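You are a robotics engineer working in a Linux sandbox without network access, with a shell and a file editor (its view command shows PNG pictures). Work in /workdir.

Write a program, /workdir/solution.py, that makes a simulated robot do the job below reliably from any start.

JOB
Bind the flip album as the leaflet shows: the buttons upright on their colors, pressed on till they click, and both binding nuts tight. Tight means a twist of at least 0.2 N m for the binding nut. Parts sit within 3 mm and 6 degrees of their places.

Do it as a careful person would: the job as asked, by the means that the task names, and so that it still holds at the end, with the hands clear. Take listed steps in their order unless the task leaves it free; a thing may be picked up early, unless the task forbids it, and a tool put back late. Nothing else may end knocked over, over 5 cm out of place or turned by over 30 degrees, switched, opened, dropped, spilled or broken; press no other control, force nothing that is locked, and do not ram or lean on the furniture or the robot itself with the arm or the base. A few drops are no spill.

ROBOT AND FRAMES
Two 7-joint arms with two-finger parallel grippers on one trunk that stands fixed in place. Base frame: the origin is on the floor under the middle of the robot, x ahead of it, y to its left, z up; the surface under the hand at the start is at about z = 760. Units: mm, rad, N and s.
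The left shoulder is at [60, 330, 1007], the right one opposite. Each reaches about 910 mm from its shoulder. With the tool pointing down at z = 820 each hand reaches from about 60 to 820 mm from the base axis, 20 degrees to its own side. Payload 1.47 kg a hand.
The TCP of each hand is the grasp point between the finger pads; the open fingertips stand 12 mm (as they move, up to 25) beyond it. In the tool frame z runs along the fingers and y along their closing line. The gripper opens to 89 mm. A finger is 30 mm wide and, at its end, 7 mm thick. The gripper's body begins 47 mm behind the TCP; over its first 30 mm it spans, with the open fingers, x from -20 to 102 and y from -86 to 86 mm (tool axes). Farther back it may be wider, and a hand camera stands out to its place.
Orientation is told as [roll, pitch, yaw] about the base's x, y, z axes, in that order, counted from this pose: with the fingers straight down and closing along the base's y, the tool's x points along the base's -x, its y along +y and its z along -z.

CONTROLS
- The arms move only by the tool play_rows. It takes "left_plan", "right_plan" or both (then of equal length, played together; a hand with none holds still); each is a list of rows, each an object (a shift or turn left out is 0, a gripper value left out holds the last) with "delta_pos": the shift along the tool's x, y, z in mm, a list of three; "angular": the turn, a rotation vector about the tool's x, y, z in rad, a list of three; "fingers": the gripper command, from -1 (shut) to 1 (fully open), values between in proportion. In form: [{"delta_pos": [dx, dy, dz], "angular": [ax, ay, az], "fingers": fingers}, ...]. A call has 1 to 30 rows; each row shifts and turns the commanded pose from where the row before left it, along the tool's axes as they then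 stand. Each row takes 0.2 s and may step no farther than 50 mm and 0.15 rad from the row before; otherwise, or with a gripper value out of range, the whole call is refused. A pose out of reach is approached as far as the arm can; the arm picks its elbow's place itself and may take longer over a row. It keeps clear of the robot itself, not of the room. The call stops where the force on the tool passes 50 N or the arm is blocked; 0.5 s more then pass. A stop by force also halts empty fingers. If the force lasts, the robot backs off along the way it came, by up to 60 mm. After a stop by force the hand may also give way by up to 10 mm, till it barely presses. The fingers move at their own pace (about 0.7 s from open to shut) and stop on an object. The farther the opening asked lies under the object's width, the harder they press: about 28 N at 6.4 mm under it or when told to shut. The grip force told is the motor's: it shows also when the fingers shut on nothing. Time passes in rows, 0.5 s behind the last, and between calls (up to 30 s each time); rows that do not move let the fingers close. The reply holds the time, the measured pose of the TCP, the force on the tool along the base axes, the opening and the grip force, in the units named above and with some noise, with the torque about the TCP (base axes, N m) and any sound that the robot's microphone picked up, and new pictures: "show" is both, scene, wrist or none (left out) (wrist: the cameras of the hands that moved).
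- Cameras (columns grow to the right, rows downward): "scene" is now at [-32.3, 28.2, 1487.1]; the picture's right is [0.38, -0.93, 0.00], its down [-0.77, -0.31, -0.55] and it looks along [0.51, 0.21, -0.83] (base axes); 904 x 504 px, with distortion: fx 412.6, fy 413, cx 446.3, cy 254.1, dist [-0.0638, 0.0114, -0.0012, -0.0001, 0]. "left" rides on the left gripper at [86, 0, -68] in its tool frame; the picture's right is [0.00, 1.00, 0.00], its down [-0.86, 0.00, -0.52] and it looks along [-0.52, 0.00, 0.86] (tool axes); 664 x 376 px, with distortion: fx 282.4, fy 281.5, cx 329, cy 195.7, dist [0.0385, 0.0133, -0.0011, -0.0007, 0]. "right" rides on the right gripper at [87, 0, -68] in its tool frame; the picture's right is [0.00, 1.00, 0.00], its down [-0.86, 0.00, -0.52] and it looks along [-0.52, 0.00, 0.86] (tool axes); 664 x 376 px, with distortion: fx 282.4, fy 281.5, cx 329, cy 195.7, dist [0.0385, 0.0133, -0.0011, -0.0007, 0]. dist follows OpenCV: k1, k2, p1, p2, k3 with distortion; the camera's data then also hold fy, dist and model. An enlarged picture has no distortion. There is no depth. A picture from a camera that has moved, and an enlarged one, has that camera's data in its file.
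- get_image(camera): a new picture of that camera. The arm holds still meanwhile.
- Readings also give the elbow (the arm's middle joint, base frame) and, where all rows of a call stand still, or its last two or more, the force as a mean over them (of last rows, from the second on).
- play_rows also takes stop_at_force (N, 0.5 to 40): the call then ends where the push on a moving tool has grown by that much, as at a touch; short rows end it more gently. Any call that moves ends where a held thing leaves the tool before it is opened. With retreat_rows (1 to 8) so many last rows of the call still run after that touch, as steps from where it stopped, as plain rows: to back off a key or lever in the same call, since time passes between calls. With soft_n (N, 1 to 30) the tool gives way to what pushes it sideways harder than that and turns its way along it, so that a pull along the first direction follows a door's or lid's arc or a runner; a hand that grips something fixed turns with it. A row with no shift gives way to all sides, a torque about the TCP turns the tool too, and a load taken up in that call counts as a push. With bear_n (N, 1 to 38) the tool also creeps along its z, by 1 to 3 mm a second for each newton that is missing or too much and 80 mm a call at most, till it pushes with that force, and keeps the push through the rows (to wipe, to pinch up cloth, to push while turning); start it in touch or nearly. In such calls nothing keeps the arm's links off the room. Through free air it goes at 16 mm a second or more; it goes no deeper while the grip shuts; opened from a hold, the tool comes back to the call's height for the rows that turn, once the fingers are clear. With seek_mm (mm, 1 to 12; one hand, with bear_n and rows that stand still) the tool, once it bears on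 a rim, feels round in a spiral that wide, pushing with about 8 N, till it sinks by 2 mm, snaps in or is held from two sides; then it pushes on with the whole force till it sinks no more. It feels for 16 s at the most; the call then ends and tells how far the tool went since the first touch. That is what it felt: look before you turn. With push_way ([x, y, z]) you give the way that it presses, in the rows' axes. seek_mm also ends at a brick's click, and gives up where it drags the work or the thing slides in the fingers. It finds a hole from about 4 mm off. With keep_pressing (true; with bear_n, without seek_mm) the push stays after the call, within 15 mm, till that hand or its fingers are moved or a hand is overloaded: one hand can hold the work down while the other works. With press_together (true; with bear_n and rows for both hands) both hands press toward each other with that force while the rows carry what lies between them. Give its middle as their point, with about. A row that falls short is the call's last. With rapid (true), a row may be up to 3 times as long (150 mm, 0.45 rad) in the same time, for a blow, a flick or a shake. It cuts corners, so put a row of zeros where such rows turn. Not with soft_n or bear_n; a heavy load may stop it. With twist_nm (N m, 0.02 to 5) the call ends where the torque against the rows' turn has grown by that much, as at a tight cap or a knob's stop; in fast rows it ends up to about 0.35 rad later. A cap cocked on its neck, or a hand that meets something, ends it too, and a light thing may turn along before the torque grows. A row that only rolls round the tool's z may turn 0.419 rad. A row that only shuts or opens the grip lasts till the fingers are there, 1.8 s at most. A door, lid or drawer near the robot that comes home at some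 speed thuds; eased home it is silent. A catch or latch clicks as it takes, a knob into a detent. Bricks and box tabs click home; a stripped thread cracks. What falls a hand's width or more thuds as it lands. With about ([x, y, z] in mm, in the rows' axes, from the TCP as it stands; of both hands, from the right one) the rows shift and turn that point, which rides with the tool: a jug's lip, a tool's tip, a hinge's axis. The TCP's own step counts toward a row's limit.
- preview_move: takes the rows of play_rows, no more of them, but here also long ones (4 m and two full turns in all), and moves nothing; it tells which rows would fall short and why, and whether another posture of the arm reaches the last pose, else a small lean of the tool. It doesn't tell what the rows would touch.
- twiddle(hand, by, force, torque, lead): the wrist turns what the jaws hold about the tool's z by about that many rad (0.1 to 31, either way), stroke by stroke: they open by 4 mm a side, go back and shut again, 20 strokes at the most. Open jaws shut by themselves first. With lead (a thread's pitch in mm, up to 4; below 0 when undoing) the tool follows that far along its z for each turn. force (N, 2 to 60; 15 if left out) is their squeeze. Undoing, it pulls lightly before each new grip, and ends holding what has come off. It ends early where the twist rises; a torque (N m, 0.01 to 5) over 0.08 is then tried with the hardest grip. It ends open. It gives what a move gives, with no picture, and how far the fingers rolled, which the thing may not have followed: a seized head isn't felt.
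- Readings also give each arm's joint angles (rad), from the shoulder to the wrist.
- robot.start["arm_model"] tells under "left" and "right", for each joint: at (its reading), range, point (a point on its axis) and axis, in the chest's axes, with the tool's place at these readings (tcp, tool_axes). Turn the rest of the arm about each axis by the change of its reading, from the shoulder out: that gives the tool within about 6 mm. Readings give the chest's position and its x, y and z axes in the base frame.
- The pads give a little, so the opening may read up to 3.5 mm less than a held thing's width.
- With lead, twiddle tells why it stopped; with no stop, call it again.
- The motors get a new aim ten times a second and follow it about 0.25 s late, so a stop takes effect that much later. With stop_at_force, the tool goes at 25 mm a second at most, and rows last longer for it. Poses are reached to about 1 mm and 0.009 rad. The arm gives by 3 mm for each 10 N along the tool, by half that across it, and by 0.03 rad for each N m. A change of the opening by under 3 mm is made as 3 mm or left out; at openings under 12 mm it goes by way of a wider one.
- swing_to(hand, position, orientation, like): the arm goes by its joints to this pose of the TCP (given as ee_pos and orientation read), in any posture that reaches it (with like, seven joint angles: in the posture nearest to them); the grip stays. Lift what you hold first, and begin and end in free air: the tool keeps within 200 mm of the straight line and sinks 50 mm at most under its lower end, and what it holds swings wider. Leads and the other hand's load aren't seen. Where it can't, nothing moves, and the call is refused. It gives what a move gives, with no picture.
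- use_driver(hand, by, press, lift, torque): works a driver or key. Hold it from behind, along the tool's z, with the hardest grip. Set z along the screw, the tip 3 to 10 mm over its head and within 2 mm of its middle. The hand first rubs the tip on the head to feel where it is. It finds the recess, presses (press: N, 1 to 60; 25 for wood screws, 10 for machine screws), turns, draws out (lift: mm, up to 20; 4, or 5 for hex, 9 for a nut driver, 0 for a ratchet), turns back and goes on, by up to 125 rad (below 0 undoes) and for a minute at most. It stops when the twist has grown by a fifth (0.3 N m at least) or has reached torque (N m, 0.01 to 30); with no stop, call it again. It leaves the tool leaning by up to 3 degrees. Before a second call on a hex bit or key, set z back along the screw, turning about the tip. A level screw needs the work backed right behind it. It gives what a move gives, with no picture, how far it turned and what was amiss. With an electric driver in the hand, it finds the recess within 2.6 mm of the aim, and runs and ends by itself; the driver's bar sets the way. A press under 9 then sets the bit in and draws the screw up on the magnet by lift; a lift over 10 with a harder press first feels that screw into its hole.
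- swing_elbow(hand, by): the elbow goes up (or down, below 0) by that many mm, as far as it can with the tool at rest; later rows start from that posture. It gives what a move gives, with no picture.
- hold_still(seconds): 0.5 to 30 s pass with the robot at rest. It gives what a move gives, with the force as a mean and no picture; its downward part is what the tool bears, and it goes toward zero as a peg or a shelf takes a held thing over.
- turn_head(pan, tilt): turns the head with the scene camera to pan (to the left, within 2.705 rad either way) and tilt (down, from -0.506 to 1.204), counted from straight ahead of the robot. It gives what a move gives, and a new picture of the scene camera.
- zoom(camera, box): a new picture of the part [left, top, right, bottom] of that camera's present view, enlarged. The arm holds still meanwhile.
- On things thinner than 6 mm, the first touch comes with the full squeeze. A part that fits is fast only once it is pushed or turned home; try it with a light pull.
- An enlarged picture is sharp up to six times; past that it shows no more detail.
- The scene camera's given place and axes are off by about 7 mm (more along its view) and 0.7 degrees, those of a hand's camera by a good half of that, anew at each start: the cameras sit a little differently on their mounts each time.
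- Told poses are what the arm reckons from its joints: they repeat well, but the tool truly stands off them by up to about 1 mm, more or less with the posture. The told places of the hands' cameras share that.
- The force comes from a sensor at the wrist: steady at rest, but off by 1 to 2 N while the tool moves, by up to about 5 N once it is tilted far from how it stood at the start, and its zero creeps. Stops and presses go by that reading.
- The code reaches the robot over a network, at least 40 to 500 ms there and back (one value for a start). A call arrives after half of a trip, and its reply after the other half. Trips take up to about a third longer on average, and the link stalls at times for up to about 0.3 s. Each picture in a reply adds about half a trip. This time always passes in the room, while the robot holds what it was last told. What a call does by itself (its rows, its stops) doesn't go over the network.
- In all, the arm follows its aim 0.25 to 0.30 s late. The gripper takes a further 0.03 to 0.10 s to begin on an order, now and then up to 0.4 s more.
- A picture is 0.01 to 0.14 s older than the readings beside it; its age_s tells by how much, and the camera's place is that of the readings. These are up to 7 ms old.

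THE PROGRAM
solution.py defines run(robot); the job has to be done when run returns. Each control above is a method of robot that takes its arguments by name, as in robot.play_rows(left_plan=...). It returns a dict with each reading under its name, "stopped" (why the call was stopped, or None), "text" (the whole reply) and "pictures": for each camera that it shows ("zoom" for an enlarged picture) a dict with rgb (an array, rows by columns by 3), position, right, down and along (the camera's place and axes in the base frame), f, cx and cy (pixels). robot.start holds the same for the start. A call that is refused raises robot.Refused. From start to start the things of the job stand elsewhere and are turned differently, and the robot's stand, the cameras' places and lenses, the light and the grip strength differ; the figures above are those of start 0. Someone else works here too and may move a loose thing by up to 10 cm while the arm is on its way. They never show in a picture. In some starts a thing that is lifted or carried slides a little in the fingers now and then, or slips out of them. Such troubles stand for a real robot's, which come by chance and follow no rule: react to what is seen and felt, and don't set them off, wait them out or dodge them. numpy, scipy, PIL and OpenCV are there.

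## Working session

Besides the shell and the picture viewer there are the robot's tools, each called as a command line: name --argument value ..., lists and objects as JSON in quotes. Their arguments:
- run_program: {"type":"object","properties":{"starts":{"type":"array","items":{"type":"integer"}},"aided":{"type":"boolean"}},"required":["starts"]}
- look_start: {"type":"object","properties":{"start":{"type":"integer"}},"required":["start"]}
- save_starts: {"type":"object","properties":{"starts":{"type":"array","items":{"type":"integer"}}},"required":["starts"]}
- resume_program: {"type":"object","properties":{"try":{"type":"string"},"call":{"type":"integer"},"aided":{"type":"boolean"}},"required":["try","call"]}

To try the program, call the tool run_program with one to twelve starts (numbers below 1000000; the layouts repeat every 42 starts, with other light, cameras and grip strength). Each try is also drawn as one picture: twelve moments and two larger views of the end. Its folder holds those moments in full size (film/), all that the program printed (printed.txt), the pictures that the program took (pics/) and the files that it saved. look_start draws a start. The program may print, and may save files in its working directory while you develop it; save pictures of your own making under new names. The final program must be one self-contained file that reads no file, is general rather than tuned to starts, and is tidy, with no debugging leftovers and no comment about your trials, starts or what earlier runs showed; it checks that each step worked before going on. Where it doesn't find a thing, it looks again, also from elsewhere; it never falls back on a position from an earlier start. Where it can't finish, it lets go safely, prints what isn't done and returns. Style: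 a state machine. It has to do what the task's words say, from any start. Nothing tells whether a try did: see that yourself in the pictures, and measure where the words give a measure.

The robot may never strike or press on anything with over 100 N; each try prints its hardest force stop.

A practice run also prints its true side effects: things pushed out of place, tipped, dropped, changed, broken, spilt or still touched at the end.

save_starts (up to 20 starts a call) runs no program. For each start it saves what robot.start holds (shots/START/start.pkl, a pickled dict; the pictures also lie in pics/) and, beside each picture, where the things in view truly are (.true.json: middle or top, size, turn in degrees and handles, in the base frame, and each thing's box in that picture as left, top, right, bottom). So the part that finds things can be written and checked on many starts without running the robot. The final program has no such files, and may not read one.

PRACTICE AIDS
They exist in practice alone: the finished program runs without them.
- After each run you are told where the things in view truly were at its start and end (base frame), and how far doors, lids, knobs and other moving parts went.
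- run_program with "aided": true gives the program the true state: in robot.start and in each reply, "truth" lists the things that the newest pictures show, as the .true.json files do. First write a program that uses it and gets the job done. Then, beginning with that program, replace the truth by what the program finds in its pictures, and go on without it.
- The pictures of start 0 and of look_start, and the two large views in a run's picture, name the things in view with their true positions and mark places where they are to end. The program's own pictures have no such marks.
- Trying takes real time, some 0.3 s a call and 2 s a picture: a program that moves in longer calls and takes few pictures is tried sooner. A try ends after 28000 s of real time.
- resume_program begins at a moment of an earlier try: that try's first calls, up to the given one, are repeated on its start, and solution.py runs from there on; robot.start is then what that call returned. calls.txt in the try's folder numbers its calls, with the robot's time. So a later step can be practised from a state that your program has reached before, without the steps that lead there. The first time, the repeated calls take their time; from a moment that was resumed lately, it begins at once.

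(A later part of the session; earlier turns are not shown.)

```bash
cd /workdir; cat src/70_job*
```

```text
# ---------------------------------------------------------------- the job

TILES = (-315, -105, 105, 315)


class Job:
    """The state machine. Each state returns the next one, or raises a Setback, which leads to recover."""

    def __init__(self, robot):
        self.link = Link(robot)
        self.hands = [Hand(self.link, 'left'), Hand(self.link, 'right')]  # the hand at work comes first
        self.bench = self.part = self.plan = None
        self.begin_step()

    @property
    def hand(self):
        return self.hands[0]

    def run(self):
        state = self.survey
        while state:
            try:
                state = state()
            except Setback as setback:
                print(f'Setback: {setback}.')
                self.setbacks += 1
                state = self.recover if self.setbacks <= MAX_SETBACKS else self.give_up

    # ------------------------------------------------------------ states

    def survey(self):
        """Finds the board and the parts with the head camera."""
        for hand in self.hands:
            hand.go(hand.rest_pose(), 40.0)
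            hand.straighten()
        views, board = self.head_views()
        self.bench = Bench(levelled(board, BOARD_Z))
        for sighting in sightings(self.head_charts(views, board), self.bench.wanted(), self.bench.bound()):
            _, part, view = sighting
            if len(part.kind.riser):
                self.bench.risers.append(Part(part.kind, view.slid(levelled(part.pose), RISER_Z + part.kind.depth)))
                self.bench.loose.append(self.bench.risers[-1])
            else:
                self.bench.loose.append(settled(sighting, self.bench.relief(), 15))
        return self.register

    def register(self):
        """Measures the album with a hand camera, and moves all that the head has found to match."""
        bench = self.bench
        sheet = bench.top_sheet()
        score, seen, view = measure(self.inspect(sheet, 30, np.pi / 2 + self.setbacks, 130), sheet, 20, sheet.kind.yaws(0.07))
        if score < sheet.kind.least_score:
            raise Setback('the album does not show clearly')
        bench.move(view.slid(levelled(seen.pose), sheet.pose[2, 3]) @ np.linalg.inv(sheet.pose))
        bench.registered = True
        return self.choose

    def choose(self):
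        """Plans how to get a part for the step at hand into the album."""
        bench = self.bench
        if bench.done == len(STEPS):
            return self.finish
        if self.relays > MAX_RELAYS:
            return self.give_up
        if self.hand.wound and not any(part.seen_by for part in bench.loose):
            self.park()
        seat = bench.seat()
        parts = [part for part in bench.loose if part.kind is seat.kind]
        if not parts:
            return self.search
        parts = [part for part in parts if part not in bench.risers] or parts
        parts.sort(key=lambda part: (not part.seen_by, apart(part.pose, seat.pose)))
        self.plan = next(filter(None, self.plans(parts)), None)
        self.part = self.plan.part if self.plan else parts[0]
        if self.plan and self.plan.grasp.hand in self.part.seen_by:
            return self.drag if self.plan.way == 'drag' else self.pick
        if self.plan or not self.part.seen_by:
            return self.look
        if bench.wall == WALL_X:
            bench.wall, self.part.seen_by = WALL_X + WALL_GAPS, []
        elif bench.clutter:
            bench.clutter = []
        else:
            self.doubt(self.part)
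            raise Setback(f'there is no way to pick up the {seat.kind.name}')
        return self.choose

    def look(self):
        """Measures the chosen part from near by, with the hand that is to pick it up."""
        part, first = self.part, heading(self.hand.pose)
        if self.plan:
            self.employ(self.plan.grasp.hand)
            first = heading(part.pose @ self.plan.grasp.tool)
        meant = self.hand
        with suppress(OutOfSight):
            for turn in (0, np.pi / 2):
                view = self.inspect(part, 22, first + turn)
                sighting = measure_loose(view, part, 12)
                if sighting.score >= part.kind.least_score:
                    self.bench.update(part, sighting)
                    self.bench.clutter.append(find_clutter(view, self.bench, part))
                    part.seen_by += [meant, self.hand]
                    return self.choose
        self.doubt(part)
        raise Setback(f'the {part.kind.name} is not where it was seen')

    def drag(self):
        """Drags a part into the open with a light touch of the fingertips."""
        part, grasp, goal, _ = self.plan
        self.employ(grasp.hand)
        hand, tool = self.hand, part.pose @ grasp.tool
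        hand.travel(raised(tool, 20), self.bench.relief(), grasp.width)
        free = hand.push
        if hand.approach(tool, UP, (8, -4)) < 4:
            hand.ease(free + 1)
            hand.go(shifted(hand.aim, goal[:3, 3] - part.pose[:3, 3]), 4.0, stop_at_force=PUSH)
        part.pose, part.seen_by = goal, []
        self.relays, self.shunned = self.relays + 1, []
        self.withdraw()
        return self.choose

    def pick(self):
        part, grasp = self.plan.part, self.plan.grasp
        self.employ(grasp.hand)
        hand, seen = self.hand, shifted(part.pose, part.offset)
        tool, up = seen @ grasp.tool, seen[:3, 2] if tilt_of(seen) < MOST_TOOL_TILT else UP
        for other in self.bench.loose:
            other.seen_by = []
        hand.travel(shifted(tool, 30 * up), self.bench.relief(), grasp.width + grasp.gap)
        free = hand.push
        if hand.approach(tool, up, (22, 12, 0)) > 2.5:
            self.bench.clutter.append(hand.fingertips())
            self.shunned.append(tool[:3, 1])
            raise Setback(f'the fingers met something over the {part.kind.name}')
        hand.ease(free)
        before = hand.pose
        hand.grip(grasp.width - SQUEEZE)
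        if not hand.holds(grasp.width) or (hand.pose[:3, 3] - before[:3, 3]) @ up > 2:
            hand.grip(grasp.width + grasp.gap)
            self.shunned.append(tool[:3, 1])
            raise Setback(f'the fingers did not get hold of the {part.kind.name}')
        held = np.linalg.inv(hand.pose) @ seen
        centring = (np.linalg.inv(grasp.tool) - held)[1, 3]
        hand.load = Load(part.kind, shifted(held, (0, centring, 0)), grasp.width)
        self.bench.loose.remove(part)
        hand.go(shifted(hand.aim, 12 * up), 6.0)
        return self.carry

    def carry(self):
        """Brings the part over its free spot, or over the album to where the marks show past it."""
        hand, bench, relief = self.hand, self.bench, self.bench.relief()
        tool = self.plan.goal @ self.plan.grasp.tool
        if self.plan.way == 'relay':
            hand.travel(raised(tool, 20), relief)
            return self.set_down
        tool = raised(tool, ALBUM_Z + POST_HEIGHT + CLEARANCE + hand.load.kind.depth - self.plan.goal[2, 3])
        marks = np.vstack([moved(mark, ring(FIELD_RADIUS, 8) if hand.load.kind in BUTTONS else [(0, 0, 0), (0, 0, -THREAD_LENGTH)])
                           for mark in bench.marks()])
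        around = (shifted(tool, aside) for radius in span(0, 100, 5) for aside in ring(radius, 12))
        around = (T for T in around if hand.reaches(T) and not relief.overreach(moved(T, hand.body())))
        hand.travel(next(hand.sighting_poses(around, marks, 7 + min(self.setbacks, 5)), tool), relief)
        return self.align

    def unload(self):
        """Plans to set down the part that the hand holds."""
        planner = Planner(self.bench, self.hands, [], self.hand.carried)
        self.plan = planner.relay([self.plan.grasp]) or planner.relay([self.plan.grasp], onward=False)
        if self.plan is None:
            raise Setback('there is no free spot')
        return self.carry

    def set_down(self):
        hand, goal, free = self.hand, self.plan.goal, self.hand.push
        hand.approach(goal @ self.plan.grasp.tool, UP, (6, -3))
        hand.ease(free)
        kind = hand.release().kind
        self.bench.loose.append(Part(kind, raised(goal, BOARD_Z - moved(goal, kind.body)[:, 2].min())))
        self.relays += 1
        self.withdraw()
        return self.choose

    def align(self):
        """Measures how the part sits in the fingers, and where the album stands."""
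        hand, kind = self.hand, self.hand.load.kind
        seen = measure_load(hand)
        if seen is not None:
            hand.load = hand.load._replace(pose=np.linalg.inv(hand.pose) @ seen)
        elif self.setbacks < 5:
            raise Setback(f'the {kind.name} does not show clearly in the fingers')
        self.plan = self.plan._replace(grasp=self.plan.grasp._replace(tool=np.linalg.inv(hand.load.pose)))
        if tool_tilt(self.plan.grasp.tool) > kind.seat_tilt + 0.15:
            return self.unload
        self.bench.album = find_album(hand, self.bench, 15 if self.setbacks > self.misses else 6)
        return self.insert

    def insert(self):
        """Lowers the part onto the posts or its peg till it rests."""
        hand, kind = self.hand, self.hand.load.kind
        seat = self.bench.seat().pose
        turn = min(kind.seat_turns, key=lambda turn: abs(wrapped(yaw_of(hand.carried.pose) - yaw_of(seat) - turn)))
        tool = seat @ level(0, 0, 0, turn) @ self.plan.grasp.tool
        if self.misses > 1:
            tool = shifted(tool, ring(1.0, 5)[2 * self.misses % 5])
        entry, rest = kind.heights(STEPS[self.bench.done].seat)
        hand.go(raised(tool, hand.pose[2, 3] - tool[2, 3]), 12.0)
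        self.placing, free = True, hand.force
        highest, lowest = max(entry - 3, rest + 1.5 + 0.2 * self.misses), max(entry - 5, rest - 4)
        height = hand.approach(tool, UP, (entry + 6, entry + 2.5, lowest))
        for _ in range(2):
            if highest < height < entry + 2:
                aside = hand.coax(free)
                tool, self.bench.album = shifted(tool, aside), shifted(self.bench.album, aside)
                height = hand.approach(tool, UP, (lowest,))
        if height > highest or (kind is NUT and height < rest - 3):
            self.misses += 1
            raise Setback(f'the {kind.name} did not go on')
        return self.press if kind in BUTTONS else self.start_nut if kind is NUT else self.slide

    def slide(self):
        """Leads the part down the posts, joggling it where it catches."""
        hand = self.hand
        home = raised(hand.aim, self.bench.seat().pose[2, 3] - hand.carried.pose[2, 3])
        height, width = hand.pose[2, 3] - home[2, 3], hand.load.width
        lowest = max(0, -self.bench.relief().room(moved(home, gripper_body(width, width))))
        for aside, force in zip([np.zeros(3)] * 2 + ring(0.7, 3), (TOUCH + 1, 6, 6, 6, PUSH)):
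            if height > lowest + 3.5:
                height = hand.approach(shifted(home, aside), UP, [h for h in (3, -2) if h < height - 1], force)
        hand.ease()
        return self.let_go

    def press(self):
        """Presses the button on till it clicks, unless it has slid in the fingers since it was measured."""
        seen = measure_load(self.hand)
        if seen is not None and self.setbacks < 3:
            slip = np.linalg.inv(self.hand.carried.pose) @ seen
            if np.hypot(*slip[:2, 3]) > 1.5 or abs(yaw_of(slip)) > 0.05 or tilt_of(slip) > 0.08:
                raise Setback('the button has slid in the fingers')
        self.press_down()
        return self.let_go

    def push(self):
        """Pushes a part that isn't quite home down with the fingertips."""
        hand, bench, seat = self.hand, self.bench, self.bench.seat()
        spot = moved(seat.pose, seat.kind.holes).mean(0) if len(seat.kind.holes) else seat.pose[:3, 3]
        tool = self.across_album(spot + UP * fingertip(TIP_OPENING))
        hand.travel(raised(tool, ALBUM_Z + POST_HEIGHT + CLEARANCE - spot[2]), bench.relief(plus=[seat]), TIP_OPENING)
        if seat.kind in BUTTONS:
            if hand.approach(tool, UP, (10, -1)) > -0.5:
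                self.press_down()
        else:
            hand.approach(tool, UP, (4, -2), PUSH)
        self.withdraw()
        return self.check

    def swivel(self):
        """Turns a button upright on its peg, in strokes that are short enough for the gap between its neighbours."""
        hand, seat, width = self.hand, self.bench.seat(), 2 * Button.radius
        strokes = int(abs(self.skew) / 0.4) + 1
        tool = self.across_album(seat.pose[:3, 3] + UP * (fingertip(width) - 7))
        first, last = (tool_at(tool[:3, 3], heading(tool) + share * self.skew / strokes) for share in (0.5, -0.5))
        hand.travel(raised(first, 20), self.bench.relief(plus=[seat]), width + 2 * RELEASE)
        if hand.approach(first, UP, (10, 0)) > 2.5:
            raise Setback('the fingers do not get round the button')
        for _ in range(strokes):
            hand.go(first)
            hand.grip(width - SQUEEZE)
            hand.go(last)
            hand.grip(width + RELEASE)
        self.withdraw()
        return self.check

    def start_nut(self):
        """Turns the nut about its post as far as the wrist goes, so that the thread takes it."""
        hand = self.hand
        hand.play(screwing(hand.aim, hand.carried.pose[:3, 3], hand.present_roll() + MAX_ROLL - 0.5, 0.14))
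        hand.release()
        return self.tighten

    def tighten(self):
        """Runs the nut down with the fingertips, then turns it with the hardest grip till the twist is enough."""
        hand, seat, width = self.hand, self.bench.seat().pose, 2 * NUT.radius
        tool = tool_at(seat[:3, 3] + UP * (fingertip(width) - 5), hand.bearing(hand.pose) - np.pi)
        hand.travel(raised(tool, 25), self.bench.relief(plus=[Part(NUT, raised(seat, 7))]), width + 12)
        if hand.approach(tool, UP, (0,)) > 3:
            raise Setback('the fingers do not get round the nut')
        for _ in range(3):
            hand.twiddle(NUT_RUN)
            hand.grip(width + 12)
            hand.go(tool)
            self.fast = hand.wrench(seat[:3, 3], width) >= LEAST_TWIST
            hand.grip(width + 12)
            if self.fast:
                break
            hand.go(tool)
        self.withdraw()
        return self.check

    def let_go(self):
        self.hand.release()
        self.withdraw()
        return self.check

    def check(self):
        """Looks whether the part sits in its place, and helps it there if it is on its way."""
        bench, kind = self.bench, self.bench.seat().kind
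        _, rest = kind.heights(STEPS[bench.done].seat)
        started = False
        for turn in (0, np.pi / 2, -np.pi / 2):
            view = self.inspect(bench.seat(), 12, heading(self.hand.pose) + turn)
            seat = bench.seat()
            higher = [raised(seat.pose, height) for height in span(0, rest, 3.5)[1:]]
            score, seen, _ = measure(view, seat, 4, kind.yaws(np.pi if kind.round else 0.05), higher)
            miss = np.linalg.inv(seat.pose) @ seen.pose
            if score >= kind.least_score - 0.15 and apart(seat.pose, seen.pose) < 4:
                started = True
                if abs(miss[2, 3]) < kind.leeway and tilt_of(miss) < 0.1 and (self.fast or not rest):
                    self.skew = yaw_of(miss)
                    if kind in BUTTONS and score >= kind.least_score and abs(self.skew) > MOST_SKEW:
                        self.relays += 1
                        return self.swivel if self.relays <= MAX_RELAYS else self.give_up
                    bench.done, bench.clutter, bench.wall = bench.done + 1, [], WALL_X
                    self.begin_step()
                    return self.choose
        if self.helps < 2 and (started or not (rest or self.helps)):
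            self.helps += 1
            return self.tighten if kind is NUT else self.push
        if not (started and kind is NUT):
            self.placing, self.fast, self.helps, self.last_seen = False, False, 0, seat.pose
        raise Setback(f'the {kind.name} is not in its place')

    def search(self):
        """Looks for a part that is missing for the step at hand."""
        bench, kind = self.bench, self.bench.seat().kind
        known = sum(part.kind is kind for part in bench.loose)
        false = [part for part, again in combinations(self.doubted, 2) if same_place(part, again)]
        for charts in self.prospects():
            missing = bench.wanted() - Counter(part.kind for part in bench.loose)
            for sighting in sightings(charts, missing, bench.bound() + bench.loose + false):
                bench.loose.append(settled(sighting, bench.relief(), 8))
            if sum(part.kind is kind for part in bench.loose) > known:
                self.last_seen = None
                return self.choose
        self.last_seen, self.doubted, bench.wall = None, [], WALL_X + WALL_GAPS
        self.setbacks += 3
        raise Setback(f'the {kind.name} is nowhere to be seen')

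    def recover(self):
        """Lifts the hand clear and takes the job up again."""
        if self.bench is None:
            return self.survey
        hand = self.hand
        if hand.lost:
            self.last_seen, hand.lost = hand.pose, False
        self.withdraw()
        if hand.wound:
            self.park()
        if hand.load:
            self.placing = False
            return self.carry if self.plan and self.setbacks % 4 else self.unload
        if not self.bench.registered:
            return self.register
        return self.check if self.placing else self.choose if self.last_seen is None else self.search

    def give_up(self):
        """Sets down what the hand holds, if need be right where it is, and tells what is left undone."""
        hand = self.hand
        with suppress(Setback):
            for state in (self.withdraw, self.unload, self.carry, self.set_down) if hand.load else ():
                state()
        with suppress(Setback):
            if hand.load:
                hand.approach(raised(hand.aim, TABLE_Z - hand.pose[2, 3]), UP, (0,))
                hand.release()
            if self.bench:
                self.withdraw()
                self.park()
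        print('Not done:', ', '.join(step.kind.name for step in STEPS[self.bench.done if self.bench else 0:]))

    def finish(self):
        with suppress(Setback):
            self.park()
        print('The album is bound.')

    # ------------------------------------------------------------ what the states share

    def begin_step(self):
        self.setbacks = self.misses = self.helps = self.relays = 0
        self.doubted = []       # parts that were seen from afar, but not from near by
        self.shunned = []       # closing lines along which a grasp has failed
        self.placing = False    # whether the part may be in the album by now
        self.fast = False       # whether the button has been pressed on, or the nut turned tight
        self.skew = 0.0         # how far the part has shown to be turned in its place
        self.last_seen = None   # where to search first for a part that has gone missing

    def plans(self, parts):
        """Plans for these parts, the simplest first; the last resorts are to move a neighbour out of the
        way, and to drag the part, which comes first once several grasps have failed."""
        planners = [Planner(self.bench, self.hands, self.shunned, part) for part in parts]
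        part = parts[0]
        if len(self.shunned) > 2:
            yield planners[0].drag()
        for makeshift in (False, True):
            yield from (planner.direct(planner.part.pose, makeshift) for planner in planners)
            yield from (planner.relay(planner.grasps(planner.part.pose, makeshift)) for planner in planners)
        if part.seen_by and not any(planners[0].grasps(part.pose, False)):
            for other in sorted(self.bench.loose, key=lambda other: apart(part.pose, other.pose))[1:4]:
                if any(Planner(self.bench, self.hands, [], part, [other]).grasps(part.pose, False)):
                    planner = Planner(self.bench, self.hands, self.shunned, other)
                    yield planner.relay(planner.grasps(other.pose, False), onward=False)
        if part.seen_by:
            yield planners[0].drag()

    def across_album(self, place):
        """The tool's pose at this place, with the fingers closing across the row of buttons."""
        tools = [tool_at(place, yaw_of(self.bench.album) + turn) for turn in ACROSS]
        return min(tools, key=lambda tool: abs(self.hand.roll(tool)) + 9 * (not self.hand.reaches(tool)))

    def press_down(self):
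        """Presses straight down till something clicks or the push is as hard as a button can need."""
        hand, lowest = self.hand, self.bench.seat().pose[2, 3] + fingertip(self.hand.opening) - 12
        self.link.heard = ''
        for _ in range(4):
            hard = hand.go(raised(hand.aim, -8), 0.8, stop_at_force=PRESS - hand.push) or hand.push > PRESS - 5
            self.fast = 'snap' in self.link.heard or (hard and self.helps > 0)
            if hard or self.fast or hand.pose[2, 3] < lowest:
                break
        hand.ease()

    def doubt(self, part):
        """Forgets a part, so that it is searched for anew."""
        self.last_seen = part.pose
        self.doubted.append(part)
        self.bench.loose.remove(part)

    def withdraw(self):
        """Lifts the hand straight up till it and its load are over everything near."""
        hand = self.hand
        room = self.bench.relief().room(moved(hand.pose, hand.body()), 8)
        if room < 2 * CLEARANCE:
            hand.go(raised(hand.aim, min(2 * CLEARANCE - room, 70)), 8.0)

    def park(self):
        hand = self.hand
        if hand.wound or apart(hand.pose, hand.rest_pose()) > 20:
            with suppress(Setback):
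                hand.travel(hand.rest_pose(), self.bench.relief())
            hand.straighten()

    def employ(self, hand):
        """Puts a hand to work while the other one rests."""
        if hand is not self.hand:
            self.park()
            self.hands.reverse()
            self.bench.album = levelled(self.bench.album, ALBUM_Z)  # each arm reckons heights a little differently
        if not hand.calibrated:
            place = moved(self.bench.board, (-30, np.clip(hand.shoulder[1] - self.bench.board[1, 3], -250, 0), 130))
            hand.travel(tool_at(place, hand.side * np.pi / 2 + 0.2 * self.setbacks), self.bench.relief())
            hand.calibrate()

    def inspect(self, part, margin, first_heading, distance=110):
        """A view of a part from near by, with the hand at work if that gets there."""
        relief, target = self.bench.relief(without=[part]), np.array([*part.middle[:2], part.body[:, 2].max()])
        for hand in list(self.hands):
            tool = next(viewpoints(hand, relief, target, first_heading, distance), None)
            if tool is not None:
                self.employ(hand)
                hand.travel(tool, self.bench.relief(plus=[part]), LOOKING_OPENING)
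                return hand.view_past(part.body[::7], margin)
        raise OutOfSight(f'no hand gets a view of the {part.kind.name}')

    def head_views(self):
        """Enlarged pictures along the board, and the board's pose as the head camera has it."""
        for turn in (None, (0.0, 0.95), (0.4, 0.95), (-0.4, 0.95)):
            reply = self.link.call('turn_head', pan=turn[0], tilt=turn[1]) if turn else self.link.call('get_image', camera='scene')
            wide = View(reply['pictures']['scene'])
            board = find_board(wide)
            if board is not None:
                views = [View(self.link.zoom('scene', wide.camera, moved(board, lattice([-150, 160], [y - 150, y + 150], [0]))))
                         for y in TILES]
                return views, fit_board(views, board)
        raise Setback('the board is not in sight')

    def head_charts(self, views, board):
        relief = self.bench.relief(without=self.bench.loose)
        for view in views:
            view.camera = self.bench.board @ np.linalg.inv(board) @ view.camera
        return [Chart(view, relief, (0, y), (relief.wall + 6, 175)) for view, y in zip(views, TILES)]

    def hand_chart(self, x, y, first_heading):
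        bench = self.bench
        view = self.inspect(Part(WASHER, bench.board @ level(x, y, 70)), 70, first_heading, 120)
        return Chart(view, bench.relief(without=bench.loose), (x, y), (170, 170))

    def prospects(self):
        """Charts to search in: round the last known place, from the head, and all along the board."""
        first_heading = np.pi / 2 + np.pi * self.setbacks
        if self.last_seen is not None:
            x, y, _ = moved(np.linalg.inv(self.bench.board), self.last_seen[:3, 3])
            yield [self.hand_chart(np.clip(x, -60, 60), np.clip(y, -400, 400), first_heading)]
        self.park()
        yield self.head_charts(*self.head_views())
        for y in span(-360, 360, 120):
            yield [self.hand_chart(0, y, first_heading)]


def run(robot):
    Job(robot).run()
```

```bash
cd /workdir; cat src/00_head.py src/10_geometry.py src/30_parts.py src/35_bench.py
```

```text
"""Binds the flip album as its leaflet shows.

The head camera finds the board and the parts on and round it. Each part is then measured with a hand
camera, picked up, measured again in the fingers, and put in its place under force control; a look at
the album confirms each step. A part that lies badly or out of the placing hand's reach is first set
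down on a free spot of the board. Units: mm, rad, N and N m; poses are 4 x 4 matrices in the base frame.
"""
from collections import Counter, namedtuple
from contextlib import suppress
from functools import lru_cache
from itertools import combinations, islice, product

import cv2
import numpy as np
from scipy.spatial import cKDTree
from scipy.spatial.transform import Rotation

# The workplace
TABLE_Z = 760.0
BOARD_HALF = (114.4, 405.0)
BOARD_DEPTH = 6.0
BOARD_Z = TABLE_Z + BOARD_DEPTH
RISER_Z = BOARD_Z + 9           # pages, spacers and washers are laid out on risers
CLUTTER_Z = TABLE_Z + 11        # the top of the flat things that lie on the table
WALL_X = BOARD_HALF[0] + 40     # this far behind the board's middle things stand that lean away from it
WALL_SLOPE, WALL_GAPS = 0.3, 40.0  # and between them there are gaps that deep

# The album, whose frame lies in the middle of the back cover's top face, with x toward the posts
ALBUM_Z = BOARD_Z + 14.8
POST_X, POST_Y, POST_HEIGHT = 20.0, 40.0, 53.1
PEG_X, PEG_HEIGHT, FIELD_RADIUS = -13.0, 4.4, 12.42
THREAD_PITCH, THREAD_LENGTH, NUT_TEETH = 1.0, 8.8, 24
NUT_ENTRY = 2.6                 # how far a nut slides over its post before the thread begins
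NUT_RUN = 18.0                  # how far a nut is run down at a time
NUT_TWIST, LEAST_TWIST = 0.28, 0.23  # the twist that a nut is given, and the least that counts as tight

# The robot
SHOULDER = np.array([60.0, 330.0, 1007.0])
WRIST_LENGTH, SHOULDER_OFFSET, ARM_LENGTH = 247.0, 76.0, 630.0
MAX_ROLL = 2.7                  # of the last joint, either way
LOW_ELBOW = -0.7                # the second joint's angle under which reaching out would wind the shoulder round
POSTURE = (0.0, -0.7, -0.45, 2.18, -0.3, 1.5)  # of the first six joints at rest
GIVE = 0.5                      # of the arm along the tool, in mm for each N
FULL_OPENING, LOOKING_OPENING, TIP_OPENING = 89.0, 70.0, 10.0
CAMERA_PLACE, CAMERA_TILT = (86.5, 0, -67.5), 0.544
UP = np.array([0.0, 0.0, 1.0])
DOWN = np.diag([-1.0, 1.0, -1.0, 1.0])
PARK = np.array([330.0, 540.0, 1060.0])

# Handling
SQUEEZE, RELEASE = 7.0, 4.0     # the opening asked under a part's width to hold it, and over it to let go
CLEARANCE = 10.0                # over everything on the way
LOWEST_TRAVEL = BOARD_Z + 26
MOST_TOOL_TILT, MOST_LEAN = 0.7, 1.25  # as it picks a part up, and as it sets one down
MOST_DROP, RIGHTING_DROP = 3.0, 12.0   # how far over the ground it lets go of a part, and of an overturned one
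MOST_SKEW = 0.04                # of a button that counts as upright
TOUCH, PUSH, PRESS = 3.0, 8.0, 28.0
MAKESHIFT = 10                  # the penalty of a hold that is only used when there is no other way
MAX_SETBACKS, MAX_RELAYS = 14, 10      # in one step of the leaflet

# Pictures
FAINTEST_EDGE, FAIR_EDGE, CLEAR_EDGE = 0.8, 3.0, 5.0


class Setback(Exception):
    """Something went otherwise than planned."""


class OutOfSight(Setback):
    """No hand camera can be brought to a place."""


# ---------------------------------------------------------------- poses (4 x 4, mm and rad)

def pose(place=(0, 0, 0), turn=(0, 0, 0)):
    """The pose with that origin, turned by that rotation vector."""
    T = np.eye(4)
    T[:3, :3] = cv2.Rodrigues(np.array(turn, float))[0]
    T[:3, 3] = place
    return T


def level(x, y, z, yaw=0.0):
    return pose((x, y, z), (0, 0, yaw))


def shifted(T, by):
    return pose(by) @ T


def moved(T, points):
    return np.asarray(points, float) @ T[:3, :3].T + T[:3, 3]


def turn_of(T):
    return Rotation.from_matrix(T[:3, :3]).as_rotvec()


def yaw_of(T):
    """The turn about the vertical that is left once the lean of a z-up pose is taken out."""
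    return np.arctan2(T[1, 0] - T[0, 1], T[0, 0] + T[1, 1])


def lean_of(T):
    """The level rotation vector that tips the vertical onto the pose's z."""
    return turn_of(T @ pose(turn=(0, 0, -yaw_of(T))))


def tilt_of(T):
    return np.arccos(np.clip(T[2, 2], -1, 1))


def wrapped(angle):
    return (angle + np.pi) % (2 * np.pi) - np.pi


def apart(A, B):
    """The level distance between two poses."""
    return np.hypot(*(A[:2, 3] - B[:2, 3]))


def levelled(T, z=None):
    return level(T[0, 3], T[1, 3], T[2, 3] if z is None else z, yaw_of(T))


def raised(T, by):
    return shifted(T, (0, 0, by))


def ring(radius, count):
    """Level vectors of that length, evenly all round."""
    return [radius * np.array([np.cos(a), np.sin(a), 0]) for a in np.arange(count) * 2 * np.pi / count]


# ---------------------------------------------------------------- the kinds of parts
# A part's frame lies in the middle of its top face, with x toward the posts once it is in the album.
# Colours are shares of red and green (red, green and blue add up to 3) next to those of the board's wood,
# in dim and in bright light.

# A way to hold a part: the point between the pads, the tool's headings, the part's width there, how far
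# the fingertips may go beyond that point, how far the tool may stand off it sideways, a penalty, and how
# far the tool may be pitched from straight down.
PITCHES = (0, *(sign * pitch for pitch in (0.08, 0.18, 0.3, 0.45, 0.6, 0.75) for sign in (1, -1)))
Hold = namedtuple('Hold', 'centre headings width depths offsets cost pitches', defaults=[PITCHES])
RIGHTING = np.array([0.5, 0.6])  # a part picked up with the tool pitched so far can be given a quarter turn
OVERTURNED = (np.pi / 2, -np.pi / 2, np.pi)
ACROSS = (np.pi / 2, -np.pi / 2)
ALL_ROUND, HALF_ROUND = np.radians(np.arange(0, 360, 15)), np.radians(np.arange(0, 180, 3))
FINE_SWINGS = np.linspace(-0.28, 0.28, 15)


class Kind:
    """Each kind gives its outline(eye) as it stands upright; one that may topple also its shape(eye) from any side."""
    round = False
    period = 2 * np.pi          # the turn after which it looks the same
    seat_turns = (0.0,)         # the turns at which it may go into the album
    leans = ring(0.14, 4)       # how it may lie when it doesn't lie level
    topples = ()                # the tilts at which it lies when it is overturned
    spin = 0.45                 # how far it may turn as it falls
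    swings = (0, -0.15, 0.15, -0.3, 0.3)  # how it may turn between the fingers
    seat_tilt = 0.2             # how far the tool may lean when it puts it in place
    seat_margin = 0             # the room that the fingers need there,
    seat_drop = MOST_DROP       # and how far over its place they may let go of it
    leeway = 2.2                # how far off its place's height it may show
    least_score = 0.68
    spread = (2, 2, 3, 0.12, 0.12, 0.1)  # how far a fit may shift and turn it
    riser = holes = np.zeros((0, 3))

    def middle(self, T):
        return moved(T, (0, 0, -self.depth / 2))

    def unlike(self, colour):
        return np.min([np.linalg.norm(colour - shade, axis=-1) for shade in self.shades], axis=0)

    def heights(self, seat):
        """How far over its seat it meets what it goes onto, and how far over it it comes to rest."""
        return POST_HEIGHT + self.depth - seat[2, 3], 0.0

    def yaws(self, within):
        """The turns to try when its yaw is known to within so much."""
        pitch = min(0.2, self.period / 3) if self.round else 0.035
        return np.arange(-min(within, self.period / 2), min(within, self.period / 2), pitch) + pitch / 2


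class Sheet(Kind):
    """A page or the front cover."""
    spread, swings = (2, 2, 3, 0.05, 0.05, 0.03), FINE_SWINGS
    holes = lattice([POST_X], [-POST_Y, POST_Y], [0])

    def __init__(self, name, shades, depth, marks, reliefs, holds=()):
        self.name, self.shades, self.depth = name, shades, depth
        self.edges = joined(box(0, 0, 0, 29, 60), *(arc(*hole, 3.42) for hole in self.holes), marks)
        self.body = np.vstack([block(0, 0, 29, 60, 0, -depth), *reliefs])
        self.riser = block(0, 0, 14, 45, -depth)
        self.holds = [Hold((0, 0, -depth), ACROSS, 58, (3.5, 2), (0, -15, 15, -28, 28), 0),
                      Hold((0, 0, -depth), ACROSS, 58, (-0.3,), (0, -15, 15, -28, 28), MAKESHIFT), *holds]

    def outline(self, eye):
        return self.edges


def page(name, *shades):
    return Sheet(name, shades, 1.8, joined(box(-9, -28, 0, 16, 26), box(-9, -28, 6, 10.6, 20.6, 1.0)),
                 [block(-9, -28, 12, 22, 6), cylinder(-9.5, 27, 17, 6), block(-11, 27, 12, 22, 6)],
                 [Hold((-9, -22, 3), ACROSS, 21.2, (2.5, 1.5), (0,), 1.5)])


class Spacer(Kind):
    name, depth, period, seat_turns = 'spacer', 6.0, np.pi, (0.0, np.pi)
    least_score, spread, swings, spin = 0.75, (2, 2, 3, 0.05, 0.008, 0.03), FINE_SWINGS, 1.0
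    body, holes = block(0, 0, 7, 56, 0, -6), lattice([0], [-POST_Y, POST_Y], [0])
    riser = np.vstack([block(0, s * 30, 22, 4, -6) for s in (-1, 1)])
    holds = [Hold((0, 0, -3), ACROSS, 14, (2.6, 1.6), (0, -8, 8), 0),
             Hold((0, 0, -3), ACROSS, 14, (2.6, 1.6, 0.6), (0, -16, 16, -30, 30), MAKESHIFT)]

    def outline(self, eye):
        return joined(box(0, 0, 0, 7, 56, 1.0, 1.5, eye, 6.0), *(arc(*hole, 3.45, pitch=0.6) for hole in self.holes))


class Washer(Kind):
    name, round, radius, depth, seat_turns = 'washer', True, 8.5, 3.6, ALL_ROUND
    leans, seat_margin, least_score = ring(0.3, 4), 4, 0.6
    shades = ((0.92, 0.97), (0.8, 0.93))
    body = cylinder(0, 0, 8.5, 0, -3.6)
    riser = np.vstack([cylinder(0, 0, 5.5, -3.6), cylinder(0, 0, 2.5, 4)])
    holds = [Hold((0, 0, -2), ALL_ROUND, 17, (4, 3), (0, -8, 8), 0),
             Hold((0, 0, -2), ALL_ROUND, 17, (1.3,), (0, -8, 8), MAKESHIFT)]

    def yaws(self, within):
        return (0.0,)

    def outline(self, eye):
        return joined(drum(eye, 8.5, -0.74, -3.4), arc(0, 0, -0.74, 8.5, *facing(eye, 0, 0, 8.5)),
                      arc(0, 0, 0, 3.42, pitch=0.6))


class Button(Kind):
    round, radius, depth = True, 11.0, 10.0
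    leans, topples = ring(0.5, 4), (np.pi / 2, np.pi)
    seat_tilt, seat_margin, seat_drop, least_score = 0.1, 2, -1, 0.7
    body = cylinder(0, 0, 11, 0, -10)
    holds = [Hold((0, 0, -5), ACROSS, 22, (3, 1.5, 0), (0, -8, 8), 0),
             Hold((0, 0, -5), ALL_ROUND, 22, (3, 1.5, 0), (0, -8, 8), 0.4),
             Hold((0, 0, -5), ALL_ROUND, 22, (1.5, 0), (-12, 12), MAKESHIFT),
             Hold((0, 0, -5), ALL_ROUND, 22, (-1.3,), (0, -8, 8), MAKESHIFT + 1),
             Hold((0, 0, -5), ALL_ROUND, 22, (3, 1), (0, 4), 2, np.pi / 2 - RIGHTING),
             Hold((0, 0, -5), ALL_ROUND, 22, (1.5, 0.5), (-4, -8), 0, (np.pi - 0.37,)),
             Hold((0, 0, -5), ALL_ROUND, 22, (3, 1.5, 0), (0, -8, 8), MAKESHIFT, OVERTURNED)]
    rims = joined(*(arc(0, 0, z, radius) for z, radius in ((0, 10.2), (-0.8, 11), (-9.6, 11), (-10, 10.6))))

    def __init__(self, name, shades, peg_y, *icon):
        self.name, self.shades, self.peg_y = name, shades, peg_y
        self.icon = joined(*map(polygon, icon))

    def outline(self, eye):
        return joined(drum(eye, 11, -0.8, -9.6), self.icon)

    def shape(self, eye):
        silhouette = unhidden(joined(self.rims, flanks(eye, 0, 0, -0.8, -9.6, 11)), eye,
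                              [(10.93, -0.8, -9.6), (10.15, 0, -10)], (1, -1))
        return joined(silhouette, arc(0, 0, -9.2, 2.7, pitch=0.5)) if eye[2] < -25 else silhouette

    def heights(self, seat):
        return PEG_HEIGHT, PEG_HEIGHT - 0.7


class Nut(Kind):
    name, round, radius, depth, period, seat_turns = 'nut', True, 12.4, 18.0, 2 * np.pi / NUT_TEETH, ALL_ROUND
    leans, topples = ring(0.25, 4), (0.98, np.pi / 2, np.pi)
    seat_tilt, seat_drop, leeway, least_score = 0.08, -1, 3.0, 0.66
    shades = ((1.42, 1.2), (1.3, 1.18))
    body = np.vstack([cylinder(0, 0, 12.4, 0, -9), cylinder(0, 0, 6, -9, -18)])
    holds = [Hold((0, 0, -4.5), ALL_ROUND, 24.8, (4, 2), (0, -8, 8), 0),
             Hold((0, 0, -4.5), ALL_ROUND, 24.8, (3, 1), (0, 4), 2, np.pi / 2 - RIGHTING),
             Hold((0, 0, -14.5), ALL_ROUND, 12, (0,), (0,), 0, np.pi - RIGHTING),
             Hold((0, 0, -4.5), ALL_ROUND, 24.8, (3, 1.5), (0, -8, 8), MAKESHIFT, OVERTURNED),
             Hold((0, 0, -14.5), ALL_ROUND, 12, (3,), (0, -8, 8), MAKESHIFT, (np.pi,))]
    crown = joined(knurl(0, 11.57), knurl(-1, 12.58))
    rims = joined(crown, knurl(-8.2, 12.58), knurl(-9, 11.57),
                  *(arc(0, 0, z, radius, pitch=0.7) for z, radius in ((-9, 6), (-18, 6), (-18, 4.05))))

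    def outline(self, eye):
        toward, half = facing(eye, 0, 0, 12.58)
        return joined(self.crown, knurl(-8.1, 12.58, toward, half - 0.1))

    def shape(self, eye):
        sides = flanks(eye, 0, 0, -1, -8.2, 12.5), flanks(eye, 0, 0, -9, -18, 6)
        return unhidden(joined(self.rims, *sides), eye, [(11.5, 0, -9), (5.9, -9, -18)])

    def heights(self, seat):
        entry, _ = super().heights(seat)
        return entry, entry - NUT_ENTRY


BUTTONS = [
    Button('pumpkin button', ((1.6, 0.96), (1.4, 0.95), (1.2, 0.95)), 42,
           '-6.8,3.9 -6.8,1.6 -7.4,0 -6.8,-1.6 -6.8,-3.9 -5.4,-5.7 -3.7,-6.6 -1.9,-6.85 0.9,-6.4 2.3,-5.6 3.5,-4.1 '
           '3.6,-1.7 3.9,-1.1 7,-1.6 7.2,0 4,0.8 3.6,1.7 3.5,4.1 2.3,5.6 0.9,6.4 -1.9,6.85 -3.7,6.6 -5.4,5.7',
           '-0.95,-3.95 -0.95,-1.3 1.7,-2.65', '-0.95,3.95 -0.95,1.3 1.7,2.65'),
    Button('ghost button', ((0.85, 0.7), (0.95, 0.72)), 14,
           '-7.4,5.55 -7.4,-5.55 -1.5,-4.6 -0.2,-6.4 1.1,-6.9 1.7,-6.3 1.15,-4.2 4.4,-3.75 5.8,-3.1 7,-1.6 7.4,0 '
           '7,1.6 5.8,3.1 4.4,3.75 1.15,4.2 1.7,6.3 1.1,6.9 -0.2,6.4 -1.5,4.6'),
    Button('cat button', ((0.9, 1.36), (0.93, 1.27)), -14,
           '-7.4,-3.9 -6.5,-4.1 -5.9,-5.9 -2.7,-6.9 0.7,-5.5 0.5,-4 -2.8,-5 -4.9,-4.4 -5.4,-2.8 -3.6,-3.2 -1.8,-3.1 '
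           '-0.3,-2.3 0.8,-1 2.4,-2.3 7.3,-2.2 5.6,0.4 5.6,3.2 7.3,5.8 2.4,5.9 0.9,4.6 -0.3,6 -2.4,6.8 -4.1,6.8 '
           '-6,6.1 -7.4,6.1'),
    Button('bat button', ((1.24, 1.22), (1.07, 1.17), (0.9, 1.1)), -42,
           '-0.25,-8.3 4.1,-4.6 1.3,-2.4 0.9,-1.2 4.2,-1 2.6,0 4.2,1 0.9,1.2 1.3,2.4 4.1,4.6 -0.25,8.3 -0.35,6.25 '
           '-3.1,5.15 -1.85,3.45 -4.1,2.15 -3.4,0.9 -4.5,0 -3.4,-0.9 -4.1,-2.15 -1.85,-3.45 -3.1,-5.15 -0.35,-6.25')]
BACK_COVER = page('back cover', (1.16, 1.04))
SHEETS = [page('green page', (0.91, 1.37)), page('cream page', (0.9, 0.99)),
          page('purple page', (0.85, 0.68)), page('orange page', (1.63, 0.97), (1.4, 0.95)),
          Sheet('front cover', ((0.83, 0.91),), 2.6,
                joined(*(arc(PEG_X, button.peg_y, 0, FIELD_RADIUS, pitch=1.5) for button in BUTTONS)),
                [cylinder(PEG_X, button.peg_y, 2.5, PEG_HEIGHT) for button in BUTTONS],
                [Hold((PEG_X, 0, 2.2), ACROSS, 5, (1.7,), (0,), 2.5, (0,))])]
SPACER, WASHER, NUT = Spacer(), Washer(), Nut()

JIG = np.vstack([block(0, s * 65, 35, 4, 0.5) for s in (-1, 1)]
                + [block(r * 32, s * 58, 3, 11, 0.5) for r in (-1, 1) for s in (-1, 1)]
                + [cylinder(POST_X, s * POST_Y, 3, POST_HEIGHT) for s in (-1, 1)])


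def board_outline(eye):
    return box(0, 0, 0, *BOARD_HALF, 5.0, 5.0, eye, BOARD_DEPTH)


def tip_outline(eye):
    """A post's tip: its flat top, the shoulder under its cone, and the thread down to its groove."""
    toward, half = facing(eye, 0, 0, 3)
    shoulder = np.arccos(max(-1.0, -0.6 * eye[2] / max(1.0, np.hypot(*eye[:2]))))
    return joined(arc(0, 0, 0, 2.0, pitch=0.25), arc(0, 0, -1.7, 3, toward, shoulder, 0.6),
                  flanks(eye, 0, 0, -1.7, -THREAD_LENGTH, 2.95), arc(0, 0, -THREAD_LENGTH, 3, toward, half - 0.2, 0.5))


def field_outline(eye):
    """The rim of the coloured field round a peg."""
    return arc(0, 0, 0, FIELD_RADIUS)


Step = namedtuple('Step', 'kind seat')


def leaflet():
    """The steps of the job: each part and its place in the album's frame."""
    z = 0.0
    for sheet in SHEETS:
        yield Step(SPACER, level(POST_X, 0, z + SPACER.depth))
        z += SPACER.depth + sheet.depth
        yield Step(sheet, level(0, 0, z))
    for button in BUTTONS:
        yield Step(button, level(PEG_X, button.peg_y, z + button.depth))
    for kind in (WASHER, NUT):
        z += kind.depth
        for side in (1, -1):
            yield Step(kind, level(POST_X, side * POST_Y, z))


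STEPS = list(leaflet())


# ---------------------------------------------------------------- what is known of the workplace

class Part:
    def __init__(self, kind, T):
        self.kind, self.pose = kind, T
        self.seen_by = []       # the hands that have just measured it from near by,
        self.offset = np.zeros(3)  # and how far off this pose it then showed

    @property
    def middle(self):
        return self.kind.middle(self.pose)

    @property
    def body(self):
        return moved(self.pose, self.kind.body)


class Relief:
    """The heights of everything round the board, on a grid of 1 mm."""
    HALF = np.array([300, 640])

    def __init__(self, board, wall, points):
        self.board, self.wall, self.frame = board, wall, np.linalg.inv(levelled(board, 0.0))
        x, y = np.ogrid[-self.HALF[0]:self.HALF[0] + 1, -self.HALF[1]:self.HALF[1] + 1]
        on_board = (np.abs(x) <= BOARD_HALF[0]) & (np.abs(y) <= BOARD_HALF[1])
        z = np.maximum(np.where(on_board, BOARD_Z, TABLE_Z), TABLE_Z + (x - wall) / WALL_SLOPE).astype(np.float32)
        np.maximum.at(z, self.cells(points), points[:, 2])
        self.maps = {0: z}

    def cells(self, points):
        cells = np.clip(np.rint(moved(self.frame, points)[..., :2]).astype(int) + self.HALF, 0, 2 * self.HALF)
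        return cells[..., 0], cells[..., 1]

    def heights(self, points, margin=0):
        """The greatest height within margin (whole mm) of each point."""
        if margin not in self.maps:
            self.maps[margin] = cv2.dilate(self.maps[0], cv2.getStructuringElement(cv2.MORPH_ELLIPSE, (2 * margin + 1,) * 2))
        return self.maps[margin][self.cells(points)]

    def room(self, points, margin=0):
        """How far these points may sink before one touches."""
        return (points[..., 2] - self.heights(points, margin)).min(-1)

    def overreach(self, points):
        """How far these points stand in the wall behind the board."""
        local = moved(self.frame, points)
        return max(0.0, (local[:, 0] - WALL_X - WALL_SLOPE * (local[:, 2] - TABLE_Z)).max())


class Bench:
    def __init__(self, board):
        self.board, self.album = board, levelled(board, ALBUM_Z)
        self.risers, self.loose = [], []
        self.clutter = []       # points on other things that are in the way of the step at hand
        self.wall = WALL_X      # is set back where the step at hand can't be done otherwise
        self.registered = False
        self.done = 0           # steps of the leaflet

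    def move(self, by):
        """Moves the board with everything on it."""
        self.board, self.album = by @ self.board, by @ self.album
        for part in {*self.risers, *self.loose}:
            part.pose = by @ part.pose

    def seat(self, index=None):
        """A step's part in its place; by default that of the step at hand."""
        kind, seat = STEPS[self.done if index is None else index]
        return Part(kind, self.album @ seat)

    def bound(self):
        return [Part(BACK_COVER, self.album), *(self.seat(index) for index in range(self.done))]

    def top_sheet(self):
        return [part for part in self.bound() if isinstance(part.kind, Sheet)][-1]

    def marks(self):
        """Where the album is measured for the step at hand: a button's field, or else the tips of the bare posts."""
        seat = self.seat()
        if seat.kind in BUTTONS:
            return [raised(seat.pose, -seat.kind.depth)]
        sides = (-1,) if self.bound()[-1].kind is NUT else (-1, 1)
        return [self.album @ level(POST_X, side * POST_Y, POST_HEIGHT) for side in sides]

    def wanted(self):
        return Counter(step.kind for step in STEPS[self.done:])

    def update(self, part, sighting):
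        """Takes over a closer measurement of a loose part; the riser that it lies on goes with it."""
        T, z = sighting.part.pose, RISER_Z + part.kind.depth
        if part in self.risers and tilt_of(T) < 0.12 and abs(T[2, 3] - z) < 4:
            part.pose = sighting.view.slid(levelled(T), z)
        else:
            self.risers = [Part(riser.kind, riser.pose) if riser is part else riser for riser in self.risers]
            part.pose = settled(sighting, self.relief(without=[part]), 4).pose
        offset = T[:3, 3] - part.pose[:3, 3]
        part.offset = offset * min(0.8, 1.5 / max(abs(offset[2]), 0.1))

    def relief(self, without=(), plus=()):
        parts = [part for part in (*self.bound(), *self.loose, *plus) if part not in without]
        risers = [moved(part.pose, part.kind.riser) for part in self.risers]
        return Relief(self.board, self.wall,
                      np.vstack([moved(self.album, JIG), *(part.body for part in parts), *risers, *self.clutter]))
```

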